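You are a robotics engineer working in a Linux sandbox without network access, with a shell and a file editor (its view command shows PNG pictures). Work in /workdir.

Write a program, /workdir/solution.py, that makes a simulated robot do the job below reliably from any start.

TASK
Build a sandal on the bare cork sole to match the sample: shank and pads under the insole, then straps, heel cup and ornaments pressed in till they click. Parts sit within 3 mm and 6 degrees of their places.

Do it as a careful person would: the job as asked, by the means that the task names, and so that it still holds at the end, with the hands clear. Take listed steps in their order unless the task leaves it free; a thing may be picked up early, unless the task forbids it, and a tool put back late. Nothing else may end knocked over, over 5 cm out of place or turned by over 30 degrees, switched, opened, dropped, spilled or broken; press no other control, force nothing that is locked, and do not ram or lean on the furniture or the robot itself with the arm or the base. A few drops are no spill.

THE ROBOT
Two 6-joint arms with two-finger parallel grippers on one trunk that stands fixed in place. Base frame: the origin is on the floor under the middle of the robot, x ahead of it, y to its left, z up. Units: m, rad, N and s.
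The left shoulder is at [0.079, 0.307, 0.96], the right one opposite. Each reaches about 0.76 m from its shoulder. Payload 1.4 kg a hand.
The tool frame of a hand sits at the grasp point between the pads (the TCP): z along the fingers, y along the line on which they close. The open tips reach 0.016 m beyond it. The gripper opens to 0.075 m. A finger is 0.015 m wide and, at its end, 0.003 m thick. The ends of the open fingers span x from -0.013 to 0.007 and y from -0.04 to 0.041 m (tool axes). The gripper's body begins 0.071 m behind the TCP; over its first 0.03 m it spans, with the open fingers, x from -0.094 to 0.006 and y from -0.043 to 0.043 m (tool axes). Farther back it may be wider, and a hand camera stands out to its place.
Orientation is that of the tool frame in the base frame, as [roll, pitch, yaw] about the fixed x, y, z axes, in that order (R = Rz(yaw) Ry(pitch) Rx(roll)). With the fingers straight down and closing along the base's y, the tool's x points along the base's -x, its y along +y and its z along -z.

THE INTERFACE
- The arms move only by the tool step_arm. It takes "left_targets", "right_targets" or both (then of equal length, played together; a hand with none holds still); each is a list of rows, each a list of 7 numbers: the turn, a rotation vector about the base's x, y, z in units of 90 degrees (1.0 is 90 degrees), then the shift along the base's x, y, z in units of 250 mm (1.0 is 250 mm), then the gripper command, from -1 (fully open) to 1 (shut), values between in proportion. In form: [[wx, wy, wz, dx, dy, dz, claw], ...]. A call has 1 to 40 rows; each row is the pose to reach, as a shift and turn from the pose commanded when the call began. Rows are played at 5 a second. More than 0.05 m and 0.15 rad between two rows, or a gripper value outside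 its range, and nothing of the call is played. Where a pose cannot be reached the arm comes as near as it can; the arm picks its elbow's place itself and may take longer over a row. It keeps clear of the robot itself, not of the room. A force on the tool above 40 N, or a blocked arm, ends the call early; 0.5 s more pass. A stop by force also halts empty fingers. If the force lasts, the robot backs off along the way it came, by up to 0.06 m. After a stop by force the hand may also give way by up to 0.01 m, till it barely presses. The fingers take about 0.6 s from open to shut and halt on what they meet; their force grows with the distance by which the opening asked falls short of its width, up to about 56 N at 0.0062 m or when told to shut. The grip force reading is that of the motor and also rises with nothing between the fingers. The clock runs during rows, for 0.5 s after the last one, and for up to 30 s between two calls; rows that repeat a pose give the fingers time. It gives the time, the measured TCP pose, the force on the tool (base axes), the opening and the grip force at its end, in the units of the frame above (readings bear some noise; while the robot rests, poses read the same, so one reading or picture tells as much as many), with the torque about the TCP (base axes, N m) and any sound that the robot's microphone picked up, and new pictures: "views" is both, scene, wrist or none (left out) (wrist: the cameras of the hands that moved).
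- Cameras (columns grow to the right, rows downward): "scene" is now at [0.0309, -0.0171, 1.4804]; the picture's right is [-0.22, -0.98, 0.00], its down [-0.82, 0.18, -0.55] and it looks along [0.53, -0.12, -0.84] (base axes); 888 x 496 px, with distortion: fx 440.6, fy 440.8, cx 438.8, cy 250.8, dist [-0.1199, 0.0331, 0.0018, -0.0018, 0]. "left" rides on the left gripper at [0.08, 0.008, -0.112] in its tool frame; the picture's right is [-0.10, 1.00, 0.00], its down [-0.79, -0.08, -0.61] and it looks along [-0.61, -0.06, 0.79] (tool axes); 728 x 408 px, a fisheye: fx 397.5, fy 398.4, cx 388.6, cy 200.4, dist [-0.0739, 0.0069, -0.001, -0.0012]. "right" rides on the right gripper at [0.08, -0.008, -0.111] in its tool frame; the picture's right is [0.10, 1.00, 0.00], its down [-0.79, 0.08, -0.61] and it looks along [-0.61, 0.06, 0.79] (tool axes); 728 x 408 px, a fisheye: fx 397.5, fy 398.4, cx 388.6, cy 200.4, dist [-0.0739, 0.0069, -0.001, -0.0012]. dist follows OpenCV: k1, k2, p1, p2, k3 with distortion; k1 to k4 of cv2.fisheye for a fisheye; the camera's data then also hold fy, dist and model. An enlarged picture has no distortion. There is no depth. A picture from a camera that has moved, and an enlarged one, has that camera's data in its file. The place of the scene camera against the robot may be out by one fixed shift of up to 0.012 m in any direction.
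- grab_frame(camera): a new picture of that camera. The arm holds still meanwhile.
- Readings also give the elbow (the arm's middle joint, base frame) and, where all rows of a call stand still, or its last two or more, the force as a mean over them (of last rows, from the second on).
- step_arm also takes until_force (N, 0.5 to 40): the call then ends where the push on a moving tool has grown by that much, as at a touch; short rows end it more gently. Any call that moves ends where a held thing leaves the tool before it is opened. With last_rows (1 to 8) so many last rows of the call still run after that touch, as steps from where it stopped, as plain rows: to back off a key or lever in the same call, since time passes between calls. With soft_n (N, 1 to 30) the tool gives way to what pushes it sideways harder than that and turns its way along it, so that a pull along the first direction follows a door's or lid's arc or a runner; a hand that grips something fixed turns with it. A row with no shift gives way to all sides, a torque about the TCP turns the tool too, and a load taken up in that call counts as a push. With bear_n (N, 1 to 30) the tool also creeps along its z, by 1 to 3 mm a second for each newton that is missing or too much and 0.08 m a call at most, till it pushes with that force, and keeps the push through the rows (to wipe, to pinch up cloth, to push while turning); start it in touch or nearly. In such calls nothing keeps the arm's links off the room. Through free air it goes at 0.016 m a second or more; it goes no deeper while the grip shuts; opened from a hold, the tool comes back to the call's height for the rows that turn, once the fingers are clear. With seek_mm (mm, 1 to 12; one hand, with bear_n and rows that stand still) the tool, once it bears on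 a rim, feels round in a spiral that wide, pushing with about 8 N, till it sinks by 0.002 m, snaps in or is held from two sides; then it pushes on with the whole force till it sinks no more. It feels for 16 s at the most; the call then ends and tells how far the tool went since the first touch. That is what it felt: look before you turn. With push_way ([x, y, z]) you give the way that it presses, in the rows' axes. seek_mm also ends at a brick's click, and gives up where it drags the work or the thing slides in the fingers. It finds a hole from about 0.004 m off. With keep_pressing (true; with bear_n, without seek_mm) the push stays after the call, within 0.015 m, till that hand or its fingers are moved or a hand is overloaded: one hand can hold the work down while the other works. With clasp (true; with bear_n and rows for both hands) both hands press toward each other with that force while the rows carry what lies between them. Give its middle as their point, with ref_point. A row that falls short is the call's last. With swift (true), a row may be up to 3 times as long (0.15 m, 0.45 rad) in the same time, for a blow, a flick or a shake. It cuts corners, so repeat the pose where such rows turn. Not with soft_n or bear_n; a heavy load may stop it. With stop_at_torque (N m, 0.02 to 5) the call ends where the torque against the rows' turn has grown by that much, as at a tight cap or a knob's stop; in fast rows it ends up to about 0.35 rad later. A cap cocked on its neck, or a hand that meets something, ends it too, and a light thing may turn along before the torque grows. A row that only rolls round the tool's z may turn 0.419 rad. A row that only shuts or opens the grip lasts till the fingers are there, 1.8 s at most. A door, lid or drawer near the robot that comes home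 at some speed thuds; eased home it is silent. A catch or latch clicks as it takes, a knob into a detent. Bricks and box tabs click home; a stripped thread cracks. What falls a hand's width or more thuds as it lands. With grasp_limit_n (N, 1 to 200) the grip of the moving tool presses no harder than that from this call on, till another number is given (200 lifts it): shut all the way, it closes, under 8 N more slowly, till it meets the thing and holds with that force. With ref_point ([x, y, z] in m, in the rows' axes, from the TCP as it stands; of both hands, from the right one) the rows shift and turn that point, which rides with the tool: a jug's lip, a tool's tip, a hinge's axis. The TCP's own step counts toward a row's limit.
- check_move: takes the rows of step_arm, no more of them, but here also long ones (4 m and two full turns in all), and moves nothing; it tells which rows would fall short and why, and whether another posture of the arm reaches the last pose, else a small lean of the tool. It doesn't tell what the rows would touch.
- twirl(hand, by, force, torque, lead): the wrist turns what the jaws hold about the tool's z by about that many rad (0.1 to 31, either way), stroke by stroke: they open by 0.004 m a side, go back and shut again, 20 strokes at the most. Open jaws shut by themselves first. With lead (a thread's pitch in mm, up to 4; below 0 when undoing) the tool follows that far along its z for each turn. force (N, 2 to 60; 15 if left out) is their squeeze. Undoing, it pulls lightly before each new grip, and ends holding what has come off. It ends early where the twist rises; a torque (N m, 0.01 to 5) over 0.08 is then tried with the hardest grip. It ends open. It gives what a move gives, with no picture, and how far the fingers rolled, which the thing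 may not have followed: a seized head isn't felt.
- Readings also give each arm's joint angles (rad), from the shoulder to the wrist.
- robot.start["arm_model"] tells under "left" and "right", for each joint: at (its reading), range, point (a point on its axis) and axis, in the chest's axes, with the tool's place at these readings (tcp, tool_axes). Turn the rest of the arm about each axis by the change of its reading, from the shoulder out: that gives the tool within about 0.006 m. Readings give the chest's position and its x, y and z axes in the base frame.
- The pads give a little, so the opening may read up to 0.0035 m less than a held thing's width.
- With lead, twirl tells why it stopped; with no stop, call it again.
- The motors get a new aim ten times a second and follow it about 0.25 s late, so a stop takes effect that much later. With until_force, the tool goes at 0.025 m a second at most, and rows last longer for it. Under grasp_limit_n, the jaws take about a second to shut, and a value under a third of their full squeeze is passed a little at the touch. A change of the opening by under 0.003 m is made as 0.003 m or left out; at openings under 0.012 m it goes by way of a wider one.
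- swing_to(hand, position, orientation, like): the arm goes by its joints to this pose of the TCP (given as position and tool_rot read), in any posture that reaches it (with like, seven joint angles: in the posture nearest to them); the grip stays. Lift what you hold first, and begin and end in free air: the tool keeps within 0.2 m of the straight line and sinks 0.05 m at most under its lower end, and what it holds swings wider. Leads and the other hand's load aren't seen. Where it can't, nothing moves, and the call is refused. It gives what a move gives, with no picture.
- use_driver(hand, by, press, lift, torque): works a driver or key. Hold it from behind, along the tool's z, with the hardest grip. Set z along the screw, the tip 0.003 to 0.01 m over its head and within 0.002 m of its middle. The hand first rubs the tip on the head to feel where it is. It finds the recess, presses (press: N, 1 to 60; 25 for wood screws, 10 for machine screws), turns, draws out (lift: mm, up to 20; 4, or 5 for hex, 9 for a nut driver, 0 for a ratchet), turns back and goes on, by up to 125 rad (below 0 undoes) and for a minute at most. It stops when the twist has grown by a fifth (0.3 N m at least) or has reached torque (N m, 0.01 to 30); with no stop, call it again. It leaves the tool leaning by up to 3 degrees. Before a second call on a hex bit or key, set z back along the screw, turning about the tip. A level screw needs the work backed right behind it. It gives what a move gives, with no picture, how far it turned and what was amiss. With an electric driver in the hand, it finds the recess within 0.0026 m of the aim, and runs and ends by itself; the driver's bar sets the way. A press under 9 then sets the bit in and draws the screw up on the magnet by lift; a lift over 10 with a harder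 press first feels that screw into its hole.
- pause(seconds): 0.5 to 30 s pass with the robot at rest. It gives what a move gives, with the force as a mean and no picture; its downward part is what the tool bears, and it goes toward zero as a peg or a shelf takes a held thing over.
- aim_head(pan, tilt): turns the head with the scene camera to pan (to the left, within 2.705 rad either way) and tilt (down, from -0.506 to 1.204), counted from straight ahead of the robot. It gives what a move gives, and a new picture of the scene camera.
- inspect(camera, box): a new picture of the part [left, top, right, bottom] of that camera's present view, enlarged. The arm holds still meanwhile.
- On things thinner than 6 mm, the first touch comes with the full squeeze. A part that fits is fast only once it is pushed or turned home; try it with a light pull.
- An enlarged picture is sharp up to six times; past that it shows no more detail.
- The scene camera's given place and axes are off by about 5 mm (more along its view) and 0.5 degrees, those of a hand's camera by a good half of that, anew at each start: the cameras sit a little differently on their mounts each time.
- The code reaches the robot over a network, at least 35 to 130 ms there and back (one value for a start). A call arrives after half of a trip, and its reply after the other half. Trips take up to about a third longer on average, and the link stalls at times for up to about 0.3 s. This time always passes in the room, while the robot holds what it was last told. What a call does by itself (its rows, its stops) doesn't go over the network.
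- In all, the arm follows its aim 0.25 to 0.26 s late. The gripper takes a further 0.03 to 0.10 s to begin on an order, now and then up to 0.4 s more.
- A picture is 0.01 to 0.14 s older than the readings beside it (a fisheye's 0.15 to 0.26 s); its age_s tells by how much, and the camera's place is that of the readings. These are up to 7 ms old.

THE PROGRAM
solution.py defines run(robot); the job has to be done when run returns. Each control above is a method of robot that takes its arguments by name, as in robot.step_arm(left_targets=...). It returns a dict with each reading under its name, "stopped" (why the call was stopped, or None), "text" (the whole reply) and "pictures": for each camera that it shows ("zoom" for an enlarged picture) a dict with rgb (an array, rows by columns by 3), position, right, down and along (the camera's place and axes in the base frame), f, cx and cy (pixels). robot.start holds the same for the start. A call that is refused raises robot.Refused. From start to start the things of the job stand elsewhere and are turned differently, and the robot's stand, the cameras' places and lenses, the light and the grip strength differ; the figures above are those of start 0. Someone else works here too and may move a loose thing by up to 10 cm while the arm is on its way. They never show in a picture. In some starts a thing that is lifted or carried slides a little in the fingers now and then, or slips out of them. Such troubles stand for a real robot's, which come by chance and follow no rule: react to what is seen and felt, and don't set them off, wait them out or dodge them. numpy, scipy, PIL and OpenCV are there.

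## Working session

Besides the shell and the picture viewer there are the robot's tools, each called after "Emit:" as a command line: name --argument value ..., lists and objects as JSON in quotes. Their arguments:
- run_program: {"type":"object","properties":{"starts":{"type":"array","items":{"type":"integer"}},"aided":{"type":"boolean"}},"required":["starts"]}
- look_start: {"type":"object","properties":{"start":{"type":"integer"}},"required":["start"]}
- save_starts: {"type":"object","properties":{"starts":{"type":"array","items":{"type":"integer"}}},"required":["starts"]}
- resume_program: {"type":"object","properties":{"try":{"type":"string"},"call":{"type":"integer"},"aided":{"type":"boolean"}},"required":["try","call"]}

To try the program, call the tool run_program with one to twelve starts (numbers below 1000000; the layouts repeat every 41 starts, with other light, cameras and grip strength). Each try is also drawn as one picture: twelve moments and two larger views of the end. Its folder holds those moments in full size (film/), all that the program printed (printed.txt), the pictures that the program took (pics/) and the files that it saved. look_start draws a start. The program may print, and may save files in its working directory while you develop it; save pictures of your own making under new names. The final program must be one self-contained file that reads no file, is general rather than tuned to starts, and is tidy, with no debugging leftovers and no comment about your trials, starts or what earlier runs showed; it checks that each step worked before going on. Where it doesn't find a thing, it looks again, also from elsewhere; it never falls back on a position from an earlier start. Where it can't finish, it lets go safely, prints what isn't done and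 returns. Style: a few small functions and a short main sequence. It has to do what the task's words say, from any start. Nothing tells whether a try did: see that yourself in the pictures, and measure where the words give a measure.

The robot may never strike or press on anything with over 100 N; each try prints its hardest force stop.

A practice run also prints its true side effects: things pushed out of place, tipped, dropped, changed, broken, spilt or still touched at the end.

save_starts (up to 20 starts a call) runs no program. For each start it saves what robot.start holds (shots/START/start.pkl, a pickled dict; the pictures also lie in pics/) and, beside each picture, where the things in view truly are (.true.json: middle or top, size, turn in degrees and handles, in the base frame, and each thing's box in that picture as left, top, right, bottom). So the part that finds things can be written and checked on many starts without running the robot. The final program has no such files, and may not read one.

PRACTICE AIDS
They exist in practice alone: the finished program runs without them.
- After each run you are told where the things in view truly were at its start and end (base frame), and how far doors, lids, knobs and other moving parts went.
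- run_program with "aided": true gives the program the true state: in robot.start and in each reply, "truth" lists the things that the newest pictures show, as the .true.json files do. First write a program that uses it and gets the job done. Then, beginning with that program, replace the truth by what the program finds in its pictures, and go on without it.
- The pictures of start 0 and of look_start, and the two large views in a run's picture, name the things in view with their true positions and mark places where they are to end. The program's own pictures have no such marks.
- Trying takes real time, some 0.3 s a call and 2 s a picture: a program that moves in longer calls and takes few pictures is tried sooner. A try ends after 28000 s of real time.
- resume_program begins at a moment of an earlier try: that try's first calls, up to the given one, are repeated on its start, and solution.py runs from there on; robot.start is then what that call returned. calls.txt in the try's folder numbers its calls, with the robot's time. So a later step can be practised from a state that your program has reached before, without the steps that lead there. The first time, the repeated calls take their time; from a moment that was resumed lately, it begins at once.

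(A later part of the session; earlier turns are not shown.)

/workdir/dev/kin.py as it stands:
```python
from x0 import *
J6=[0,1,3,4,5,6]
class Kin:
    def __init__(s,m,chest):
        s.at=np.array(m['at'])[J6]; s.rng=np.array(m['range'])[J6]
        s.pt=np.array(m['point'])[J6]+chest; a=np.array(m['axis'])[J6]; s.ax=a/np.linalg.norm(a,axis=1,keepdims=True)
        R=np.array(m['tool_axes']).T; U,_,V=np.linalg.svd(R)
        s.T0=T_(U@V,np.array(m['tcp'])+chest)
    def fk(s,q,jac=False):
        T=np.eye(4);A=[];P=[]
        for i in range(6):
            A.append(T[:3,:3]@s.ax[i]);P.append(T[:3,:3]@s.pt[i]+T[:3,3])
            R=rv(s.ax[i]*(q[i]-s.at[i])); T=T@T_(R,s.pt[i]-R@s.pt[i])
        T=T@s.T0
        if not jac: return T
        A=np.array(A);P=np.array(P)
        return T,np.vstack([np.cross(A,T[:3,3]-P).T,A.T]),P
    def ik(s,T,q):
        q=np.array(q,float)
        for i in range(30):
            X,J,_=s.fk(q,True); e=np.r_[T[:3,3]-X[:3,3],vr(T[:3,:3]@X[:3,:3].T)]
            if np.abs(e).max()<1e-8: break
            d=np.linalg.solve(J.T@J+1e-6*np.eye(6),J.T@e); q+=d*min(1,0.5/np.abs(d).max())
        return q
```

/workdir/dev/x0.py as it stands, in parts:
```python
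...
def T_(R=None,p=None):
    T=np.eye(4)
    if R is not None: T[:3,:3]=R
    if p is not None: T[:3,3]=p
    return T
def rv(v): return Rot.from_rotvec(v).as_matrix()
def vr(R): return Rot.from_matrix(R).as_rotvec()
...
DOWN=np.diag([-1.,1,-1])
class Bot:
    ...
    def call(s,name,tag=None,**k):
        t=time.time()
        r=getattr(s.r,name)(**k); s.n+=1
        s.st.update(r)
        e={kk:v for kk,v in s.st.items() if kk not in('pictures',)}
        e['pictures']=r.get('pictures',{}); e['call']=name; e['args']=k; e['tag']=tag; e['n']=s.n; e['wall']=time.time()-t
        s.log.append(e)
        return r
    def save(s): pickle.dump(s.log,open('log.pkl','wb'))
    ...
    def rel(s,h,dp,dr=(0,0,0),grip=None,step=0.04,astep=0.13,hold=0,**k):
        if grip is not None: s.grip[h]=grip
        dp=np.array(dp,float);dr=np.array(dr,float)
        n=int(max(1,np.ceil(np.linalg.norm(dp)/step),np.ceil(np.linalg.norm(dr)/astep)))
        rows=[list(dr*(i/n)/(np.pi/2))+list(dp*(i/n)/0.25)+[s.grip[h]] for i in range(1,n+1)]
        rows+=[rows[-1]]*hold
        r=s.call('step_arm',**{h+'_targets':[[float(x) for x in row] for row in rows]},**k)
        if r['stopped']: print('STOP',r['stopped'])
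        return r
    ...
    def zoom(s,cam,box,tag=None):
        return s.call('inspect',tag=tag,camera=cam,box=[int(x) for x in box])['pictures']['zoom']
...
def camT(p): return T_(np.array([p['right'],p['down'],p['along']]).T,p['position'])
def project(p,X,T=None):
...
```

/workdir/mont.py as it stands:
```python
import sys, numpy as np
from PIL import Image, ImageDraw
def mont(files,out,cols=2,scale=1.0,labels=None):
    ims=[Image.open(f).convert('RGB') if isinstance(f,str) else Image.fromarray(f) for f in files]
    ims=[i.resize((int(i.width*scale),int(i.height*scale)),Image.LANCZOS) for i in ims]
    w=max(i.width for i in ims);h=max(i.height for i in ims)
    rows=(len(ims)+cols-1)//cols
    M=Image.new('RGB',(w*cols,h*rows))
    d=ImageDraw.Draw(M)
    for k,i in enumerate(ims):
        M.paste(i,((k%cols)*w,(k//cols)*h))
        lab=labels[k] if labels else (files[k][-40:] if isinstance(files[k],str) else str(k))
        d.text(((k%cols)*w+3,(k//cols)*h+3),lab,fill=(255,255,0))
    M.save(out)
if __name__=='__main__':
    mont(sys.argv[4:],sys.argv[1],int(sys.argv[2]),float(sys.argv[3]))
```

```bash
cd /workdir; cat > dev/an1.py <<'E'
import sys; sys.path.insert(0,'dev')
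from kin import *
L=pickle.load(open(sys.argv[1]+'/log.pkl','rb'))
np.set_printoptions(precision=1,suppress=True,linewidth=200)
for h in sys.argv[2:]:
  K=Kin(L[0]['arm_model'][h],np.array([0,0,0.96]))
  for i,e in enumerate(L):
    if not e['tag']: continue
    qc=e['tag'][1][h]
    T=T_(Rot.from_euler('xyz',e[h+'_tool_rot']).as_matrix(),e[h+'_position'])
    q=K.ik(T,qc); q2=np.array(e[h+'_joint angles'])[J6]
    if i==2: q0=qc; print(qc*57.3)
    _,J,_=K.fk(q,True); tau=J.T@np.r_[e[h+'_ft_force'],e[h+'_moment']]
    j=max(0,(i-3)//24)
    print(i,j,'%5.0f %6.1f'%((qc-q0)[j]*1e3,(q-q0)[j]*1e3),((q-qc)*1e3).round().astype(int),'%.2f'%tau[j])
E
python3 dev/an1.py runs/006_start1 right | awk '{printf "%-62s", $0; if (NR%2==0) print ""}'
```

```text
[ 28.2  22.5 103.2  33.9 100.6  26.3]                         2 0     0   -1.9 [ -2 -11   7   4  -9  -3] -0.15              
3 0     6   -0.1 [-6 -9  8  3 -7 -1] 0.36                     4 0    12    6.8 [-5 -8  4  4 -5  1] 0.01                     
5 0    18    9.5 [-8 -9  5  3 -6  1] -0.10                    6 0    24   17.7 [-6 -8  6  3 -4  0] -0.54                    
7 0    30   23.1 [-7 -8  5  3 -4  1] -0.05                    8 0    36   30.5 [-6 -7  4  3 -4  1] 0.01                     
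9 0    30   28.3 [-2 -8  4  4 -4  1] 0.02                     10 0    24   24.9 [ 1 -7  4  3 -4  0] 0.30                    
11 0    18   21.4 [ 3 -8  5  4 -4  1] 0.22                    12 0    12   16.4 [ 4 -8  4  4 -4  1] 0.27                    
13 0     6   10.4 [ 4 -7  4  3 -4  0] 0.52                    14 0     0    2.4 [ 2 -8  5  2 -5 -1] 0.19                    
15 0    -6   -2.7 [ 3 -8  5  3 -4 -1] -0.03                   16 0   -12   -8.5 [ 3 -7  4  3 -5 -2] 0.03                    
17 0   -18  -13.7 [ 4 -7  5  3 -4  1] 0.32                    18 0   -24  -19.0 [ 5 -7  5  2 -5 -1] -0.11                   
19 0   -30  -28.1 [ 2 -7  5  2 -5 -2] 0.10                    20 0   -36  -32.8 [ 3 -7  3  5 -3 -1] 0.51                    
21 0   -30  -30.2 [ 0 -7  4  4 -3  0] -0.01                   22 0   -24  -27.8 [-4 -7  4  3 -4  0] -0.16                   
23 0   -18  -25.9 [-8 -7  4  3 -4  1] -0.11                   24 0   -12  -18.6 [-7 -7  4  3 -4  1] -0.40                   
25 0    -6  -11.2 [-5 -6  3  3 -4  1] 0.18                    26 0     0   -7.5 [-7 -6  3  4 -4  1] -0.16                   
27 1     6   -4.3 [ -5 -10   2  -1  -4   0] -0.05             28 1    12   -2.2 [ -5 -14   5  -2  -4   1] 0.04              
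29 1    18    6.2 [ -4 -12   4  -1  -3   0] 0.31              30 1    24   10.9 [ -4 -13   2   0  -3   2] 0.14              
31 1    30   16.2 [ -5 -14   5  -2  -3   0] 0.16              32 1    36   22.6 [ -5 -13   5  -3  -4   0] -0.09             
33 1    30   23.5 [-4 -6  4  0 -3  1] 0.45                    34 1    24   22.8 [-5 -1  4 -1 -3  0] 0.10                    
35 1    18   22.4 [-4  4  4  1 -3 -1] 0.13                    36 1    12   21.5 [-5  9  3 -2 -3  0] -0.46                   
37 1     6   18.1 [-4 12  5 -3 -3  1] 0.44                    38 1     0   17.1 [-4 17  2  0 -2  0] -0.09                   
39 1    -6    7.3 [-2 13  1  1 -1  1] 0.38                    40 1   -12    0.7 [-4 13  6 -3 -3 -2] 0.05                    
41 1   -18   -2.4 [-4 16  2  4 -2  0] 0.28                    42 1   -24   -6.3 [-2 18  0  5 -1  1] 0.31                    
43 1   -30  -16.9 [-2 13  2  0 -1  0] -0.09                   44 1   -36  -19.3 [-3 17  1  2  0  0] -0.15                   
45 1   -30  -20.2 [-3 10  2  1 -2  0] -0.30                   46 1   -24  -19.5 [-2  5  2  1  0  0] 0.12                    
47 1   -18  -19.4 [-2 -1  3  1  0  0] 0.65                    48 1   -12  -18.9 [-2 -7  3  0  0  0] -0.07                   
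49 1    -6  -17.1 [ -1 -11   1   2   1   1] 0.07              50 1     0  -14.7 [ -2 -15   2   1  -1   0] -0.23             
51 2     6    1.5 [-3 -9 -5  3 -2 -1] 0.32                    52 2    12    8.2 [ -3 -10  -4   0  -1   0] -0.23             
53 2    18   10.1 [-2 -8 -8  0  0  0] 0.17                    54 2    24   15.2 [-2 -8 -9  2  0  1] -0.29                   
55 2    30   22.2 [-2 -8 -8  0 -1  1] -0.08                   56 2    36   27.9 [-2 -8 -8  2  0  1] -0.05                   
57 2    30   28.9 [-2 -8 -1  3  1  1] 0.23                    58 2    24   30.7 [-1 -9  7  0  0  2] 0.58                    
59 2    18   21.1 [-2 -5  3  4 -1  1] -0.03                   60 2    12   21.7 [-2 -6 10  2  0  0] 0.44                    
61 2     6   18.7 [-1 -6 13  3  0  1] 0.94                    62 2     0    6.6 [-1 -6  7  2  0  1] 0.45                    
63 2    -6    4.4 [ 0 -6 10  3  3  2] 0.43                    64 2   -12   -3.4 [-3 -5  9  3  0  1] 0.56                    
65 2   -18   -8.3 [-2 -5 10  3  2  1] 0.20                    66 2   -24  -22.1 [-2 -6  2  6  1  1] -0.35                   
67 2   -30  -24.7 [-2 -4  5  7  2  1] 0.15                    68 2   -36  -26.2 [-2 -4 10  6  1  1] 0.53                    
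69 2   -30  -24.2 [-1 -5  6  1  2  2] 0.70                    70 2   -24  -24.2 [-2 -5  0  0  0  0] 0.18                    
71 2   -18  -21.4 [ 0 -6 -3 -2  2  0] 0.45                    72 2   -12  -21.5 [ -2  -6 -10   1   0   0] -0.61             
73 2    -6   -9.2 [-3 -6 -3  1  2  1] -0.56                   74 2     0   -6.0 [ 0 -7 -6  0  1  1] -0.31                   
75 3    12    3.7 [-1 -4  0 -8  0  1] 0.58                    76 3    24   12.8 [ -1  -5  -1 -11   0   0] -0.19             
77 3    36   30.3 [-3 -5  0 -6 -2 -2] -0.28                   78 3    48   36.6 [ -2  -5   0 -11   0   0] -0.05             
79 3    60   50.4 [ -3  -5  -1 -10   0   0] 0.03              80 3    72   67.0 [-5 -4 -1 -5 -2  0] 0.53                    
81 3    60   64.7 [-3 -5  0  5 -1 -1] -0.41                   82 3    48   55.6 [-2 -4  0  8 -1  0] -0.14                   
83 3    36   48.2 [-5 -5  0 12 -2  0] 0.45                    84 3    24   32.3 [-1 -4  1  8  0  0] 0.32                    
85 3    12   25.0 [-3 -5  2 13  0  1] 0.27                    86 3     0   12.7 [-1 -6  1 13  1  1] -0.29                   
87 3   -12   -3.8 [-1 -4  0  8  1  1] 0.75                    88 3   -24  -10.4 [-3 -4  0 14 -1  0] 0.13                    
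89 3   -36  -22.5 [-1 -4 -1 14  0  0] 0.21                    90 3   -48  -40.5 [ 0 -5  1  8  2  3] -0.03                   
91 3   -60  -41.6 [-2 -4 -1 18 -1  1] 0.49                    92 3   -72  -64.9 [ 0 -5  0  7  1  2] -0.27                   
93 3   -60  -63.1 [-2 -4  0 -3 -1  1] -0.08                   94 3   -48  -58.9 [ -2  -5   2 -11  -1   0] -0.17             
95 3   -36  -52.6 [  0  -5   2 -17   0   1] 0.03              96 3   -24  -36.3 [ -1  -4   0 -12   1   1] 0.05              
97 3   -12  -15.2 [ 0 -4  1 -3  2  2] -0.03                   98 3     0   -5.4 [-2 -5  1 -5 -1  0] 0.10                    
99 4    12    9.6 [-1 -4  0 -5 -2  1] 0.00                    100 4    24   17.2 [-1 -4  0 -4 -7  1] -0.01                  
101 4    36   24.3 [ -3  -4  -1  -2 -12   1] -0.00            102 4    48   40.0 [ 0 -5  1 -3 -8  2] 0.07                   
103 4    60   50.7 [-1 -4  1 -3 -9  2] 0.13                   104 4    72   60.9 [ -1  -3  -2   3 -11   0] -0.00            
105 4    60   60.0 [-2 -4 -1  0  0  0] -0.00                  106 4    48   52.9 [-1 -4  0  0  5  0] -0.05                  
107 4    36   45.3 [ 0 -4 -1  0  9  0] -0.12                  108 4    24   26.8 [-2 -5  2 -3  3 -1] 0.02                   
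109 4    12   20.4 [-1 -5  1 -3  8 -1] 0.06                   110 4     0   11.8 [ 0 -4  0 -1 12  0] 0.03                   
111 4   -12   -7.7 [ 0 -3 -1  2  4  1] 0.02                   112 4   -24  -16.4 [-1 -4  0  0  8 -2] 0.02                   
113 4   -36  -24.1 [-1 -4  1 -1 12  2] 0.05                   114 4   -48  -34.3 [ 0 -5  1 -2 14  1] 0.03                   
115 4   -60  -52.5 [-1 -4  0  2  7  1] -0.13                  116 4   -72  -64.9 [-1 -4  0  2  7  0] 0.08                   
117 4   -60  -64.5 [-2 -5  1  0 -5  0] 0.01                   118 4   -48  -58.3 [ -2  -4   1   0 -10   0] 0.15             
119 4   -36  -46.3 [ -2  -4  -1   1 -10   2] -0.11            120 4   -24  -37.2 [ -2  -4   0   1 -13   0] -0.12            
121 4   -12  -22.6 [ -4  -5   2  -1 -11   1] -0.04            122 4     0   -6.8 [-2 -3 -1  1 -7  1] -0.05                  
123 5    12    1.6 [ -3  -3  -1   1  -7 -10] -0.04            124 5    24   16.2 [-2 -4  1  0 -5 -8] -0.04                  
125 5    36   28.6 [ 0 -4  1  0 -5 -7] -0.03                  126 5    48   39.3 [-1 -4  1  1 -5 -9] -0.05                  
127 5    60   50.3 [  0  -4   1   0  -5 -10] -0.02            128 5    72   66.7 [-1 -4  1  1 -6 -5] -0.03                  
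129 5    60   64.9 [-1 -4  0  1 -6  5] -0.04                  130 5    48   51.3 [-3 -3  1 -1 -5  3] 0.02                   
131 5    36   40.2 [-3 -3  1 -2 -6  4] -0.02                  132 5    24   27.8 [-3 -4  2 -2 -7  4] 0.01                   
133 5    12   16.7 [ 1 -3  0  0 -4  5] -0.10                  134 5     0    9.4 [-2 -3  0  1 -6  9] 0.05                   
135 5   -12   -5.7 [-1 -3  0  1 -5  6] 0.04                   136 5   -24  -16.5 [ 0 -4  2 -1 -6  7] 0.01                   
137 5   -36  -31.0 [-2 -4  1  1 -6  5] 0.06                   138 5   -48  -36.1 [ 0 -5  1  0 -6 12] 0.09                   
139 5   -60  -52.3 [-2 -4  0  1 -4  8] 0.03                   140 5   -72  -65.4 [-1 -4  1  0 -4  7] 0.05                   
141 5   -60  -63.6 [-1 -4  1  1 -3 -4] -0.01                  142 5   -48  -55.4 [ 0 -4  1  1 -4 -7] -0.05                  
143 5   -36  -39.9 [ 1 -5  3 -1 -2 -4] -0.05                  144 5   -24  -32.7 [ 0 -5  2  0 -2 -9] -0.06                  
145 5   -12  -17.0 [ 0 -4  1  1 -2 -5] -0.03                  146 5     0   -4.8 [ 1 -4  1  0 -1 -5] -0.06                  
```

```bash
cd /workdir; cat > dev/an1.py <<'E'
import sys; sys.path.insert(0,'dev')
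from kin import *
L=pickle.load(open(sys.argv[1]+'/log.pkl','rb'))
np.set_printoptions(precision=1,suppress=True,linewidth=200)
for h in sys.argv[2:]:
  K=Kin(L[0]['arm_model'][h],np.array([0,0,0.96]))
  for i,e in enumerate(L):
    if not e['tag'] or not (26<i<52 or 122<i<135): continue
    qc=e['tag'][1][h]
    T=T_(Rot.from_euler('xyz',e[h+'_tool_rot']).as_matrix(),e[h+'_position'])
    q=K.ik(T,qc); q2=np.array(e[h+'_joint angles'])[J6]
    print(i,((q-qc)*1e3),((q2-qc)*1e3).round().astype(int),(T[:3,3]-K.fk(qc)[:3,3])*1e3,e[h+'_elbow'])
E
python3 dev/an1.py runs/006_start1 left
```

```text
27 [ -7.3 -11.5  -3.2   2.7  -3.3  -0.2] [ -8 -11  -4   2  -2   0] [1.9 1.4 4. ] [0.1331, 0.2891, 1.2191]
28 [ -3.6 -11.   -3.4   2.6  -1.9   0. ] [ -4 -12  -4   4  -2  -1] [1.8 0.5 3.9] [0.134, 0.2891, 1.2183]
29 [ -2.7 -12.   -4.4   3.1  -1.8  -0.7] [ -3 -14  -4   2  -2  -1] [2.1 0.2 4.4] [0.135, 0.2891, 1.2181]
30 [ -4.8 -11.9  -3.7   3.   -3.9  -0.2] [ -4 -13  -2   2  -2  -1] [2.  0.5 4.2] [0.1372, 0.289, 1.2181]
31 [-3.4 -7.4 -2.1  1.3 -1.1  0. ] [-3 -7 -4  2 -1  0] [1.4 0.6 2.6] [0.14, 0.2881, 1.2171]
32 [ -4.1 -12.1  -3.3   2.9  -2.1  -0.6] [ -4 -13  -2   2  -1   0] [1.9 0.6 4.2] [0.14, 0.2881, 1.2171]
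33 [-3.8 -5.9 -3.2  2.6 -2.  -0.3] [-4 -7 -2  2 -1  0] [1.3 0.6 2.4] [0.14, 0.2881, 1.2171]
34 [-4.2  0.2 -3.8  3.  -2.1 -0.6] [-4 -1 -2  2 -1  0] [0.8 0.8 0.8] [0.14, 0.2881, 1.2171]
35 [-4.2  6.  -4.   3.4 -2.1 -0.6] [-4  5 -2  2 -1 -1] [ 0.1  0.9 -0.8] [0.14, 0.2881, 1.2171]
36 [-3.1 10.8 -2.   0.9 -1.1  0.3] [-3 11 -2  2 -1  0] [-0.5  0.8 -2.6] [0.14, 0.2881, 1.2171]
37 [-2.9 11.5 -0.7 -0.9 -1.6  0. ] [-3 10 -2  0 -1  0] [-0.6  0.7 -3.1] [0.138, 0.288, 1.217]
38 [-3.  11.2 -2.1  1.5 -1.1  0.5] [-3 11 -2  0 -1  0] [-0.6  0.8 -2.7] [0.137, 0.289, 1.218]
39 [-2.8 10.4 -1.  -0.  -2.3 -0.9] [-3 10 -2  0 -1  0] [-0.6  0.6 -2.7] [0.135, 0.289, 1.2181]
40 [-2.4 12.6 -0.8  0.3 -2.  -0.8] [-3 12 -2  0 -1  0] [-1.   0.6 -3.4] [0.1341, 0.289, 1.2179]
41 [-2.  12.9  0.7 -0.6 -1.2  1.1] [-3 15 -2  0 -1  0] [-1.2  0.6 -3.8] [0.133, 0.2889, 1.2179]
42 [-2.7 16.4 -1.9  0.8 -1.9  0.2] [-3 16 -2  0 -1  0] [-1.   0.6 -4.2] [0.1321, 0.2889, 1.219]
43 [-2.8 15.  -0.6  0.1 -2.1 -0.6] [-3 15 -2  0 -1  0] [-1.1  0.7 -4.2] [0.1301, 0.2898, 1.219]
44 [-1.9 13.8 -0.6 -0.4 -2.1  1.5] [-3 14 -2  0 -1  0] [-0.9  0.3 -3.8] [0.128, 0.2901, 1.2189]
45 [-1.9  8.1 -0.1 -1.2 -2.1  1.5] [-3  9 -2  0 -1  0] [-0.3  0.2 -2.3] [0.129, 0.2901, 1.2191]
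46 [-3.6  3.  -1.3  0.7 -3.3 -0. ] [-4  3 -2  0 -2  0] [ 0.1  0.5 -0.5] [0.129, 0.2901, 1.2191]
47 [-3.  -2.7 -1.2  0.4 -3.2  0.6] [-4 -3  0  0 -2  0] [0.7 0.3 1.1] [0.129, 0.2901, 1.2191]
48 [-3.9 -8.8 -1.   0.3 -3.4 -0.3] [-4 -9 -2  0 -2  0] [1.2 0.5 2.8] [0.129, 0.2901, 1.2191]
49 [ -4.8 -11.1   0.4  -1.5  -3.2  -1.8] [ -4 -11  -2   0  -2   0] [1.4 0.8 3.1] [0.13, 0.29, 1.2189]
50 [ -2.1 -11.7   0.2  -0.2  -1.4   0.5] [ -3 -12   0   0  -2   0] [1.2 0.2 3.3] [0.1308, 0.2892, 1.2191]
51 [-3.4 -6.2 -5.6 -0.2 -3.3 -0.3] [-4 -7 -6  0 -2  0] [2.7 0.1 3.1] [0.1318, 0.289, 1.2189]
123 [ -1.8  -2.7   0.2  -4.  -11.2  -8.8] [ -1  -3   0  -3 -11  -8] [ 0.8 -1.1  0.8] [0.1329, 0.2891, 1.2179]
124 [-2.6 -3.1  0.6 -4.4 -6.9 -8. ] [-3 -3  0 -3 -6 -8] [ 1.  -0.2  0.8] [0.1329, 0.2891, 1.2179]
125 [-1.2 -2.8  0.2 -3.8 -5.7 -8.7] [-1 -3  0 -3 -6 -8] [ 0.9 -0.4  0.8] [0.1329, 0.2891, 1.2179]
126 [-2.4 -2.7  1.1 -4.8 -7.5 -9.2] [-3 -3  0 -3 -6 -9] [ 0.8 -0.3  0.6] [0.1329, 0.2891, 1.2179]
127 [-2.2 -1.5 -0.4 -3.1 -6.6 -9.1] [-3 -3  0 -3 -6 -9] [ 0.8 -0.2  0.6] [0.1329, 0.2891, 1.2179]
128 [-2.3 -1.8 -0.8 -2.3 -6.2 -9.4] [ -3  -3   0  -3  -6 -11] [ 0.9 -0.1  0.8] [0.1329, 0.2891, 1.2179]
129 [-1.4 -2.8  0.3 -1.6 -4.6  1.6] [-3 -3  0  0 -4  1] [ 0.5 -0.5  0.8] [0.1329, 0.2891, 1.2179]
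130 [-0.4 -3.   0.5 -1.5 -4.5  9.7] [-1 -3  0 -1 -4  8] [ 0.5 -1.1  0.8] [0.1329, 0.2891, 1.2179]
131 [-1.  -1.5 -1.9  1.7 -4.9  5.6] [-3 -3  0  0 -6  6] [ 0.4 -0.8  0.9] [0.1329, 0.2891, 1.2179]
132 [ 0.1 -3.  -0.1 -0.2 -3.8  8.8] [-1 -3  0  0 -4  8] [ 0.4 -1.1  0.9] [0.1329, 0.2891, 1.2179]
133 [-0.6 -3.2  1.1 -1.7 -5.3  8.3] [-1 -3  0  0 -4  8] [ 0.3 -1.1  0.7] [0.1329, 0.2891, 1.2179]
134 [-2.  -2.1  0.2 -1.7 -5.2  6.1] [-3 -3  0 -1 -4  6] [ 0.6 -0.6  0.6] [0.1329, 0.2891, 1.2179]
```

```bash
cd /workdir; cat > dev/arm0.py <<'E'
from x0 import *
def rot(axis,a):
    a=np.asarray(a,float); c,s=np.cos(a),np.sin(a); R=np.zeros(a.shape+(3,3)); i,j=(axis+1)%3,(axis+2)%3
    R[...,axis,axis]=1;R[...,i,i]=c;R[...,j,j]=c;R[...,j,i]=s;R[...,i,j]=-s
    return R
R0=np.array([[0,0,1.],[0,1,0],[-1,0,0]])
L1=0.264; FX,FZ=0.245,0.06; L2=np.hypot(FX,FZ); A2=np.arctan2(FZ,FX); L3=0.074; TZ,TX=0.1663,0.044
class Arm:
    """u = yaw, shoulder, elbow, wrist pitch, wrist yaw, roll"""
    def __init__(s,b,h):
        s.b=b;s.h=h;s.sg=1 if h=='right' else -1
        s.base=np.array([0.06,-0.3*s.sg,0.96])
        r=np.array([[-2.583,3.019],[-1.536,2.059],[0.035,3.054],[-1.536,1.536],[-1.536,1.536],[-2.059,2.059]]); r[0]=np.sort(r[0]*s.sg); s.lo,s.hi=r.T
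        s.cmd=None; s.grip=-1
    def fk(s,u,jac=False):
        u=np.asarray(u,float); a=u[...,1]; b=a+u[...,2]-np.pi/2; th=b+u[...,3]
        Z=rot(2,u[...,0]); pts=[]
        r=0.02+0*a;z=0*a
        P=lambda r,z: s.base+Z[...,0]*r[...,None]+np.array([0,0,1.])*z[...,None]
        p2=P(r,z); r=r+L1*np.sin(a); z=z+L1*np.cos(a); p3=P(r,z)
        r=r+L2*np.cos(A2-b); z=z+L2*np.sin(A2-b); p4=P(r,z)
        W=P(r+L3*np.cos(th),z-L3*np.sin(th))
        R4=Z@rot(1,th); R5=R4@rot(2,u[...,4]); R=R5@rot(0,u[...,5])@R0
        T=np.zeros(u.shape[:-1]+(4,4)); T[...,:3,:3]=R; T[...,:3,3]=W+TZ*R[...,2]+TX*R[...,0]; T[...,3,3]=1
        if not jac: return T
        pts=np.stack([s.base+0*W,p2,p3,p4,W,W],-2); ax=np.stack([Z[...,2],Z[...,1],Z[...,1],Z[...,1],R4[...,2],R5[...,0]],-2)
        J=np.concatenate([np.cross(ax,T[...,None,:3,3]-pts),ax],-1).swapaxes(-1,-2)
        return T,J,pts
    def ik(s,T):
        R=T[...,:3,:3]; W=T[...,:3,3]-TZ*R[...,2]-TX*R[...,0]-s.base
        yaw=np.arctan2(W[...,1],W[...,0]); M=rot(2,-yaw)@R@R0.T
        wy=np.arcsin(np.clip(M[...,1,0],-1,1)); th=np.arctan2(-M[...,2,0],M[...,0,0]); ro=np.arctan2(-M[...,1,2],M[...,1,1])
        r=np.hypot(W[...,0],W[...,1])-0.02-L3*np.cos(th); z=W[...,2]+L3*np.sin(th); d=np.hypot(r,z)
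        a=np.arctan2(r,z)-np.arccos(np.clip((L1**2+d**2-L2**2)/(2*L1*d),-1,1))
        b=A2-np.arctan2(z-L1*np.cos(a),r-L1*np.sin(a))
        u=np.stack([yaw,a,b-a+np.pi/2,th-b,wy,ro],-1)
        m=np.minimum(np.minimum(u-s.lo,s.hi-u).min(-1),(L1+L2-d)*8)
        return u,m
    def pose(s): return s.b.pose(s.h)
    def q(s): return s.ik(s.pose())[0]
    def swing(s,T):
        s.b.call('swing_to',hand=s.h,position=[float(x) for x in T[:3,3]],orientation=[float(x) for x in Rot.from_matrix(T[:3,:3]).as_euler('xyz')]); s.cmd=T.copy()
    def rows(s,Ts,tag=None,**k):
        rows=[[float(x) for x in np.r_[vr(T[:3,:3]@s.cmd[:3,:3].T)/(np.pi/2),(T[:3,3]-s.cmd[:3,3])/0.25,s.grip]] for T in Ts]
        r=s.b.call('step_arm',tag=tag,**{s.h+'_targets':rows},**k); s.cmd=Ts[-1].copy(); s.b.log[-1]['cmd']=(s.h,s.cmd)
        if r['stopped']: print('STOP',r['stopped'])
        return r
    def joint(s,u,hold=0,**k):
        u0=s.ik(s.cmd)[0]; n=1
        while True:
            Ts=s.fk(u0+np.linspace(0,1,n+1)[:,None]*(u-u0))
            if np.linalg.norm(np.diff(Ts[:,:3,3],axis=0),axis=1).max()<0.045 and Rot.from_matrix(Ts[1:,:3,:3]@Ts[:-1,:3,:3].swapaxes(1,2)).magnitude().max()<0.14: break
            n+=1
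        Ts=list(Ts[1:])+[Ts[-1]]*hold
        while len(Ts)>20: s.rows(Ts[:20]); Ts=Ts[20:]
        return s.rows(Ts,**k)
    def go(s,T,**k):
        u,m=s.ik(T)
        if m<0: print('UNREACH',m,u)
        return s.joint(u,**k)
    def via(s,T,z=0.93,**k):
        for X in (s.cmd,T):
            X=X.copy()
            for zz in np.arange(z,X[2,3],-0.01):
                Y=X.copy();Y[2,3]=zz
                if s.ik(Y)[1]>0.03: X=Y;break
            s.go(X)
        return s.go(T,**k)
def mount(b,h):
    return np.linalg.inv(T_(Rot.from_euler('xyz',b.r.start[h+'_tool_rot']).as_matrix(),b.r.start[h+'_position']))@camT(b.r.start['pictures'][h])
def look_poses(arm,M,target,az,el,dist,zmin=0.82):
    """tool pose whose camera sees target from direction (az,el), a little above the fingertips in the picture"""
    d=-np.array([np.cos(el)*np.cos(az),np.cos(el)*np.sin(az),np.sin(el)]); best=None
    c=np.array([0,-0.22,1.]);c/=np.linalg.norm(c)
    Ra=Rot.align_vectors([d],[c])[0].as_matrix()
    for ro in np.arange(0,2*np.pi,0.1):
        T=T_(rv(d*ro)@Ra,target-d*dist)@np.linalg.inv(M)
        u,m=arm.ik(T)
        pts=np.array([[0,.045,.016],[0,-.045,.016],[-.094,.05,-.071],[-.094,-.05,-.071],[.1,0,-.11],[-.044,0,-.25]])@T[:3,:3].T+T[:3,3]
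        if m<0.05 or pts[:,2].min()<zmin or pts[:,0].max()>0.68 or pts[:,0].min()<0.2 or np.abs(pts[:,1]).max()>0.58: continue
        sc=min(m,0.4)+min(pts[:,2].min(),0.88)*5
        if best is None or sc>best[0]: best=(sc,T)
    return None if best is None else best[1]
E
cat > solution.py <<'E'
import sys; sys.path.insert(0,'/workdir/dev')
from arm0 import *
def run(robot):
    b=Bot(robot)
    try:
        A={h:Arm(b,h) for h in('left','right')}; M={h:mount(b,h) for h in A}
        for h in A: A[h].swing(T_(DOWN,[0.26,0.44*-A[h].sg,0.97]))
        Tr={t['name']:t for t in robot.start['truth']}
        Tr['finished sandal']={'centre':[0.614,0.021,0.795]}
        def shoot(h,n,az,el,dist,zmin=0.8,off=(0,0,0)):
            T=look_poses(A[h],M[h],np.array(Tr[n]['centre'])+off,az,el,dist,zmin)
            if T is None: return False
            r=A[h].via(T,views='wrist',hold=1,tag=('look',n,h))
            t=[t for t in r['truth'] if t['name']==n and 'box' in t]
            if not t: print('nobox',n); return False
            x0,y0,x1,y1=t[0]['box']; cx,cy=(x0+x1)/2,(y0+y1)/2; w=max(x1-x0,(y1-y0)*728/408,100)*0.6; hh=w*408/728
            b.zoom(h,[max(0,cx-w),max(0,cy-hh),min(728,cx+w),min(408,cy+hh)],tag=('zoom',n,h)); print(n,az,el,dist); return True
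        for h,names in (('right',['toe strap','wide strap','small dome stud','heel cup','large dome stud','sandal buckle','instep strap']),('left',['forefoot pad','shoe shank','heel pad','leather insole'])):
            for n in names:
                k=0
                for az,el in [(3.14,1.45),(3.14,0.9),(2.2,0.7),(4.1,0.7),(1.57,0.6),(4.7,0.6),(3.14,0.45),(2.5,0.4),(3.8,0.4)]:
                    if h=='left' and k>=4: break
                    for dist in ((0.19,0.23) if 'insole' not in n else (0.24,)):
                        if shoot(h,n,az,el,dist,zmin=0.805): k+=1;break
            A[h].via(T_(DOWN,[0.26,0.44*-A[h].sg,0.97]))
    finally: b.save()
E
python3 - <<'E'
import sys; sys.path.insert(0,'dev')
from arm0 import *
from kin import Kin,J6
d=pickle.load(open(f'shots/0/start.pkl','rb'))
for h in ['left','right']:
    K=Kin(d['arm_model'][h],np.array([0,0,0.96])); a=Arm(None,h)
    for i in range(4):
        q=np.array([0.3,0.5,1.5,0.4,1.2,0.5])+np.random.randn(6)*0.3; T=K.fk(q); u,m=a.ik(T); print(q,u,m,np.abs(a.fk(u)-T).max())
E
```

```text
[0.4205 0.353  1.6825 0.4412 1.0698 0.465 ] [-0.4205  0.3531  1.6826  0.4412 -0.5009 -0.4651] 1.0276956237177561 8.326672684688674e-16
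[0.2912 0.0781 1.2217 0.5453 0.5709 0.4886] [-0.2913  0.0781  1.222   0.5451 -0.9997 -0.4887] 0.4874744465867167 4.440892098500626e-16
[-0.0064  0.7657  1.8658  0.1718  1.1955  0.8327] [ 0.0065  0.7657  1.8659  0.1718 -0.3752 -0.8328] 1.1607758994382946 3.677613769070831e-16
[0.1586 0.3054 1.8792 0.5791 1.2941 0.4919] [-0.1586  0.3055  1.8793  0.5791 -0.2767 -0.4919] 0.9569416962418986 7.771561172376096e-16
[-0.1588  0.3536  1.4063  0.8722  1.2125  0.5595] [-0.1587  0.3536  1.4063  0.8723  0.3583  0.5596] 0.6637487479576831 3.3306690738754696e-16
[0.9798 0.7596 1.2424 0.1355 1.1004 0.1243] [0.9799 0.7594 1.2427 0.1354 0.4704 0.1243] 0.5078468721511142 2.7755575615628914e-16
[ 0.3589 -0.1813  1.6341  0.1356  1.5481  0.7625] [ 0.3591 -0.1814  1.6342  0.1356  0.0226  0.7624] 0.9627230248825289 2.220446049250313e-16
[0.2079 0.9735 1.8433 0.7475 1.7098 0.6939] [ 0.208   0.9735  1.8433  0.7476 -0.1389  0.694 ] 0.7883868673994414 2.220446049250313e-16
```

Emit:
run_program --starts '[1]' --aided true

```text
start 1: the program ran to its end; ended at 308 s after 172 calls; force stops 0; side effects: none; picture: runs/007_start1/film.png
truly, at the start (base frame, m): cork sole middle [0.469, -0.041, 0.757], turned -180.0 degrees; shoe shank middle [0.551, 0.269, 0.755], turned 153.0 degrees; heel pad middle [0.648, 0.252, 0.744], turned 70.0 degrees; forefoot pad middle [0.463, 0.159, 0.744], turned -9.0 degrees; leather insole middle [0.344, 0.203, 0.756], turned 174.0 degrees; heel cup middle [0.467, -0.251, 0.763], turned 175.0 degrees; toe strap middle [0.341, -0.083, 0.749], turned 13.0 degrees; wide strap middle [0.309, -0.253, 0.757], turned -78.0 degrees; instep strap middle [0.621, -0.466, 0.753], turned -133.0 degrees; small dome stud middle [0.367, -0.228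, 0.747], turned -10.0 degrees; sandal buckle middle [0.601, -0.367, 0.762], turned 178.0 degrees; large dome stud middle [0.514, -0.439, 0.747], turned -109.0 degrees; insole rest middle [0.344, 0.204, 0.747], turned -96.0 degrees; vacuum flask middle [0.4, -0.82, 1.086], turned 0.0 degrees; ornament stand middle [0.564, -0.366, 0.749], turned -92.0 degrees; shank block middle [0.551, 0.269, 0.746], turned -117.0 degrees
truly, at the end (base frame, m): cork sole middle [0.469, -0.041, 0.757], turned -180.0 degrees; shoe shank middle [0.551, 0.269, 0.755], turned 153.0 degrees; heel pad middle [0.648, 0.252, 0.744], turned 70.0 degrees; forefoot pad middle [0.463, 0.159, 0.744], turned -9.0 degrees; leather insole middle [0.344, 0.203, 0.756], turned 174.0 degrees; heel cup middle [0.467, -0.251, 0.763], turned 175.0 degrees; toe strap middle [0.341, -0.083, 0.749], turned 13.0 degrees; wide strap middle [0.309, -0.253, 0.757], turned -78.0 degrees; instep strap middle [0.621, -0.466, 0.753], turned -133.0 degrees; small dome stud middle [0.367, -0.228, 0.747], turned -10.0 degrees; sandal buckle middle [0.601, -0.367, 0.762], turned 178.0 degrees; large dome stud middle [0.514, -0.439, 0.747], turned -109.0 degrees; insole rest middle [0.344, 0.204, 0.747], turned -96.0 degrees; ornament stand middle [0.564, -0.366, 0.749], turned -92.0 degrees; shank block middle [0.551, 0.269, 0.746], turned -117.0 degrees; vacuum flask middle [0.4, -0.82, 1.086], turned 0.0 degrees
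nobox toe strap
nobox toe strap
nobox toe strap
nobox toe strap
nobox wide strap
nobox wide strap
nobox wide strap
nobox small dome stud
nobox small dome stud
nobox small dome stud
nobox small dome stud
nobox small dome stud
nobox heel cup
nobox heel cup
nobox heel cup
nobox heel cup
nobox heel cup
nobox heel cup
nobox heel cup
nobox heel cup
nobox heel cup
nobox large dome stud
nobox large dome stud
nobox large dome stud
nobox large dome stud
nobox sandal buckle
nobox sandal buckle
nobox sandal buckle
nobox sandal buckle
nobox sandal buckle
nobox sandal buckle
nobox sandal buckle
nobox sandal buckle
nobox instep strap
nobox instep strap
nobox instep strap
nobox forefoot pad
nobox forefoot pad
nobox forefoot pad
nobox forefoot pad
nobox shoe shank
nobox shoe shank
nobox shoe shank
nobox shoe shank
nobox shoe shank
nobox shoe shank
nobox shoe shank
nobox heel pad
nobox leather insole
nobox leather insole
nobox leather insole
nobox leather insole
```

```bash
cd /workdir; python3 - <<'E'
import sys; sys.path.insert(0,'dev')
from arm0 import *
L=pickle.load(open('runs/007_start1/log.pkl','rb'))
e=[e for e in L if e['tag']][0]
print(e['truth'][:4]); print(e['pictures'].keys())
from mont import mont
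ims=[];lab=[]
for e in L:
    if e['tag'] and len(ims)<12:
        p=e['pictures'][e['tag'][2]]; im=p['rgb'].copy()
        for t in e['truth']:
            x=project(p,t['centre'])[0]; cv2.circle(im,(int(x[0]),int(x[1])),3,(255,0,255),-1)
        ims.append(im); lab.append(e['tag'][1])
mont(ims[::2],'v/m.png',2,1,lab[::2])
E
```

```text
[{'name': 'cork sole', 'centre': [0.469, -0.041, 0.757], 'size': [0.098, 0.254, 0.034], 'yaw': -180.0, 'tilt': 0, 'foot_top_z': [0.74, 0.774]}, {'name': 'shoe shank', 'centre': [0.551, 0.269, 0.755], 'size': [0.014, 0.09, 0.006], 'yaw': 153.0, 'tilt': 0, 'foot_top_z': [0.752, 0.758]}, {'name': 'heel pad', 'centre': [0.648, 0.252, 0.744], 'size': [0.036, 0.036, 0.009], 'yaw': 70.0, 'tilt': 0, 'foot_top_z': [0.74, 0.749]}, {'name': 'forefoot pad', 'centre': [0.463, 0.159, 0.744], 'size': [0.052, 0.03, 0.009], 'yaw': -9.0, 'tilt': 0, 'foot_top_z': [0.74, 0.749]}]
dict_keys(['right'])
```

View /workdir/v/m.png

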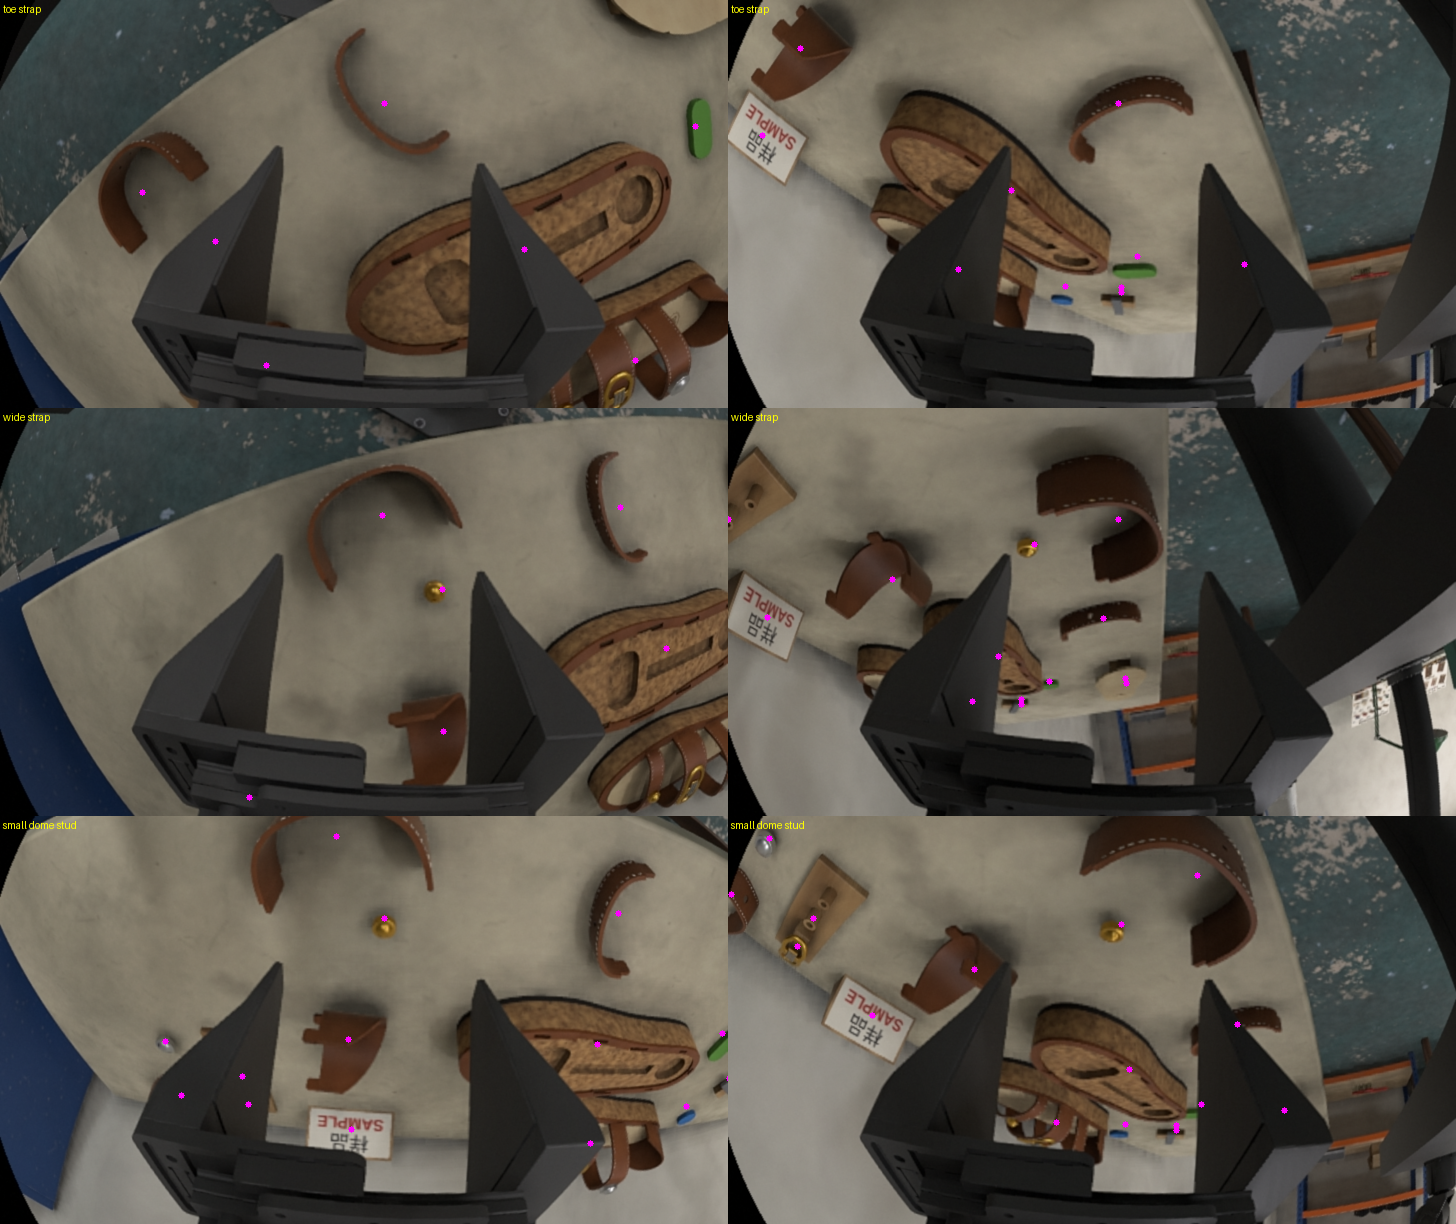

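```bash
cd /workdir; python3 - <<'E'
s=open('solution.py').read()
a=s.index("            t=[t for"); b=s.index("            b.zoom(")
s=s[:a]+"""            p=r['pictures'][h]; cx,cy=project(p,Tr[n]['centre'])[0]; w=max(60,(max(Tr[n]['size'][:2])*0.5+0.014)*400/dist*(1.6 if 'insole' not in n else 1.1)); hh=w*408/728
"""+s[b:]
s=s.replace("; print(n,az,el,dist)","")
open('solution.py','w').write(s)
E
```

```text
(no output)
```

Emit:
run_program --starts '[1]' --aided true

```text
start 1: the program ran to its end; ended at 293 s after 212 calls; force stops 0; side effects: none; picture: runs/008_start1/film.png
truly, at the start (base frame, m): cork sole middle [0.469, -0.041, 0.757], turned -180.0 degrees; shoe shank middle [0.551, 0.269, 0.755], turned 153.0 degrees; heel pad middle [0.648, 0.252, 0.744], turned 70.0 degrees; forefoot pad middle [0.463, 0.159, 0.744], turned -9.0 degrees; leather insole middle [0.344, 0.203, 0.756], turned 174.0 degrees; heel cup middle [0.467, -0.251, 0.763], turned 175.0 degrees; toe strap middle [0.341, -0.083, 0.749], turned 13.0 degrees; wide strap middle [0.309, -0.253, 0.757], turned -78.0 degrees; instep strap middle [0.621, -0.466, 0.753], turned -133.0 degrees; small dome stud middle [0.367, -0.228, 0.747], turned -10.0 degrees; sandal buckle middle [0.601, -0.367, 0.762], turned 178.0 degrees; large dome stud middle [0.514, -0.439, 0.747], turned -109.0 degrees; insole rest middle [0.344, 0.204, 0.747], turned -96.0 degrees; vacuum flask middle [0.4, -0.82, 1.086], turned 0.0 degrees; ornament stand middle [0.564, -0.366, 0.749], turned -92.0 degrees; shank block middle [0.551, 0.269, 0.746], turned -117.0 degrees
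truly, at the end (base frame, m): cork sole middle [0.469, -0.041, 0.757], turned -180.0 degrees; shoe shank middle [0.551, 0.269, 0.755], turned 153.0 degrees; heel pad middle [0.648, 0.252, 0.744], turned 70.0 degrees; forefoot pad middle [0.463, 0.159, 0.744], turned -9.0 degrees; leather insole middle [0.344, 0.203, 0.756], turned 174.0 degrees; heel cup middle [0.467, -0.251, 0.763], turned 175.0 degrees; toe strap middle [0.341, -0.083, 0.749], turned 13.0 degrees; wide strap middle [0.309, -0.253, 0.757], turned -78.0 degrees; instep strap middle [0.54, -0.505, 0.753], turned -140.0 degrees; small dome stud middle [0.367, -0.228, 0.747], turned -10.0 degrees; sandal buckle middle [0.601, -0.367, 0.762], turned 178.0 degrees; large dome stud middle [0.514, -0.439, 0.747], turned -109.0 degrees; insole rest middle [0.344, 0.204, 0.747], turned -96.0 degrees; ornament stand middle [0.564, -0.366, 0.749], turned -92.0 degrees; shank block middle [0.551, 0.269, 0.746], turned -117.0 degrees; vacuum flask middle [0.4, -0.82, 1.086], turned 0.0 degrees
```

```bash
cd /workdir; cat > dev/show.py <<'E'
import sys; sys.path.insert(0,'dev'); sys.path.insert(0,'.')
from arm0 import *
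from mont import mont
L=pickle.load(open(sys.argv[1]+'/log.pkl','rb'))
ims=[];lab=[]
for e in L:
    if e['tag'] and e['tag'][0]=='zoom' and any(k in e['tag'][1] for k in sys.argv[4:]):
        ims.append(e['pictures']['zoom']['rgb']); lab.append(f"{e['n']} {e['tag'][1]}")
mont(ims,'v/m.png',int(sys.argv[2]),float(sys.argv[3]),lab)
E
python3 dev/show.py runs/008_start1 3 0.85 strap
```

```text
(no output)
```

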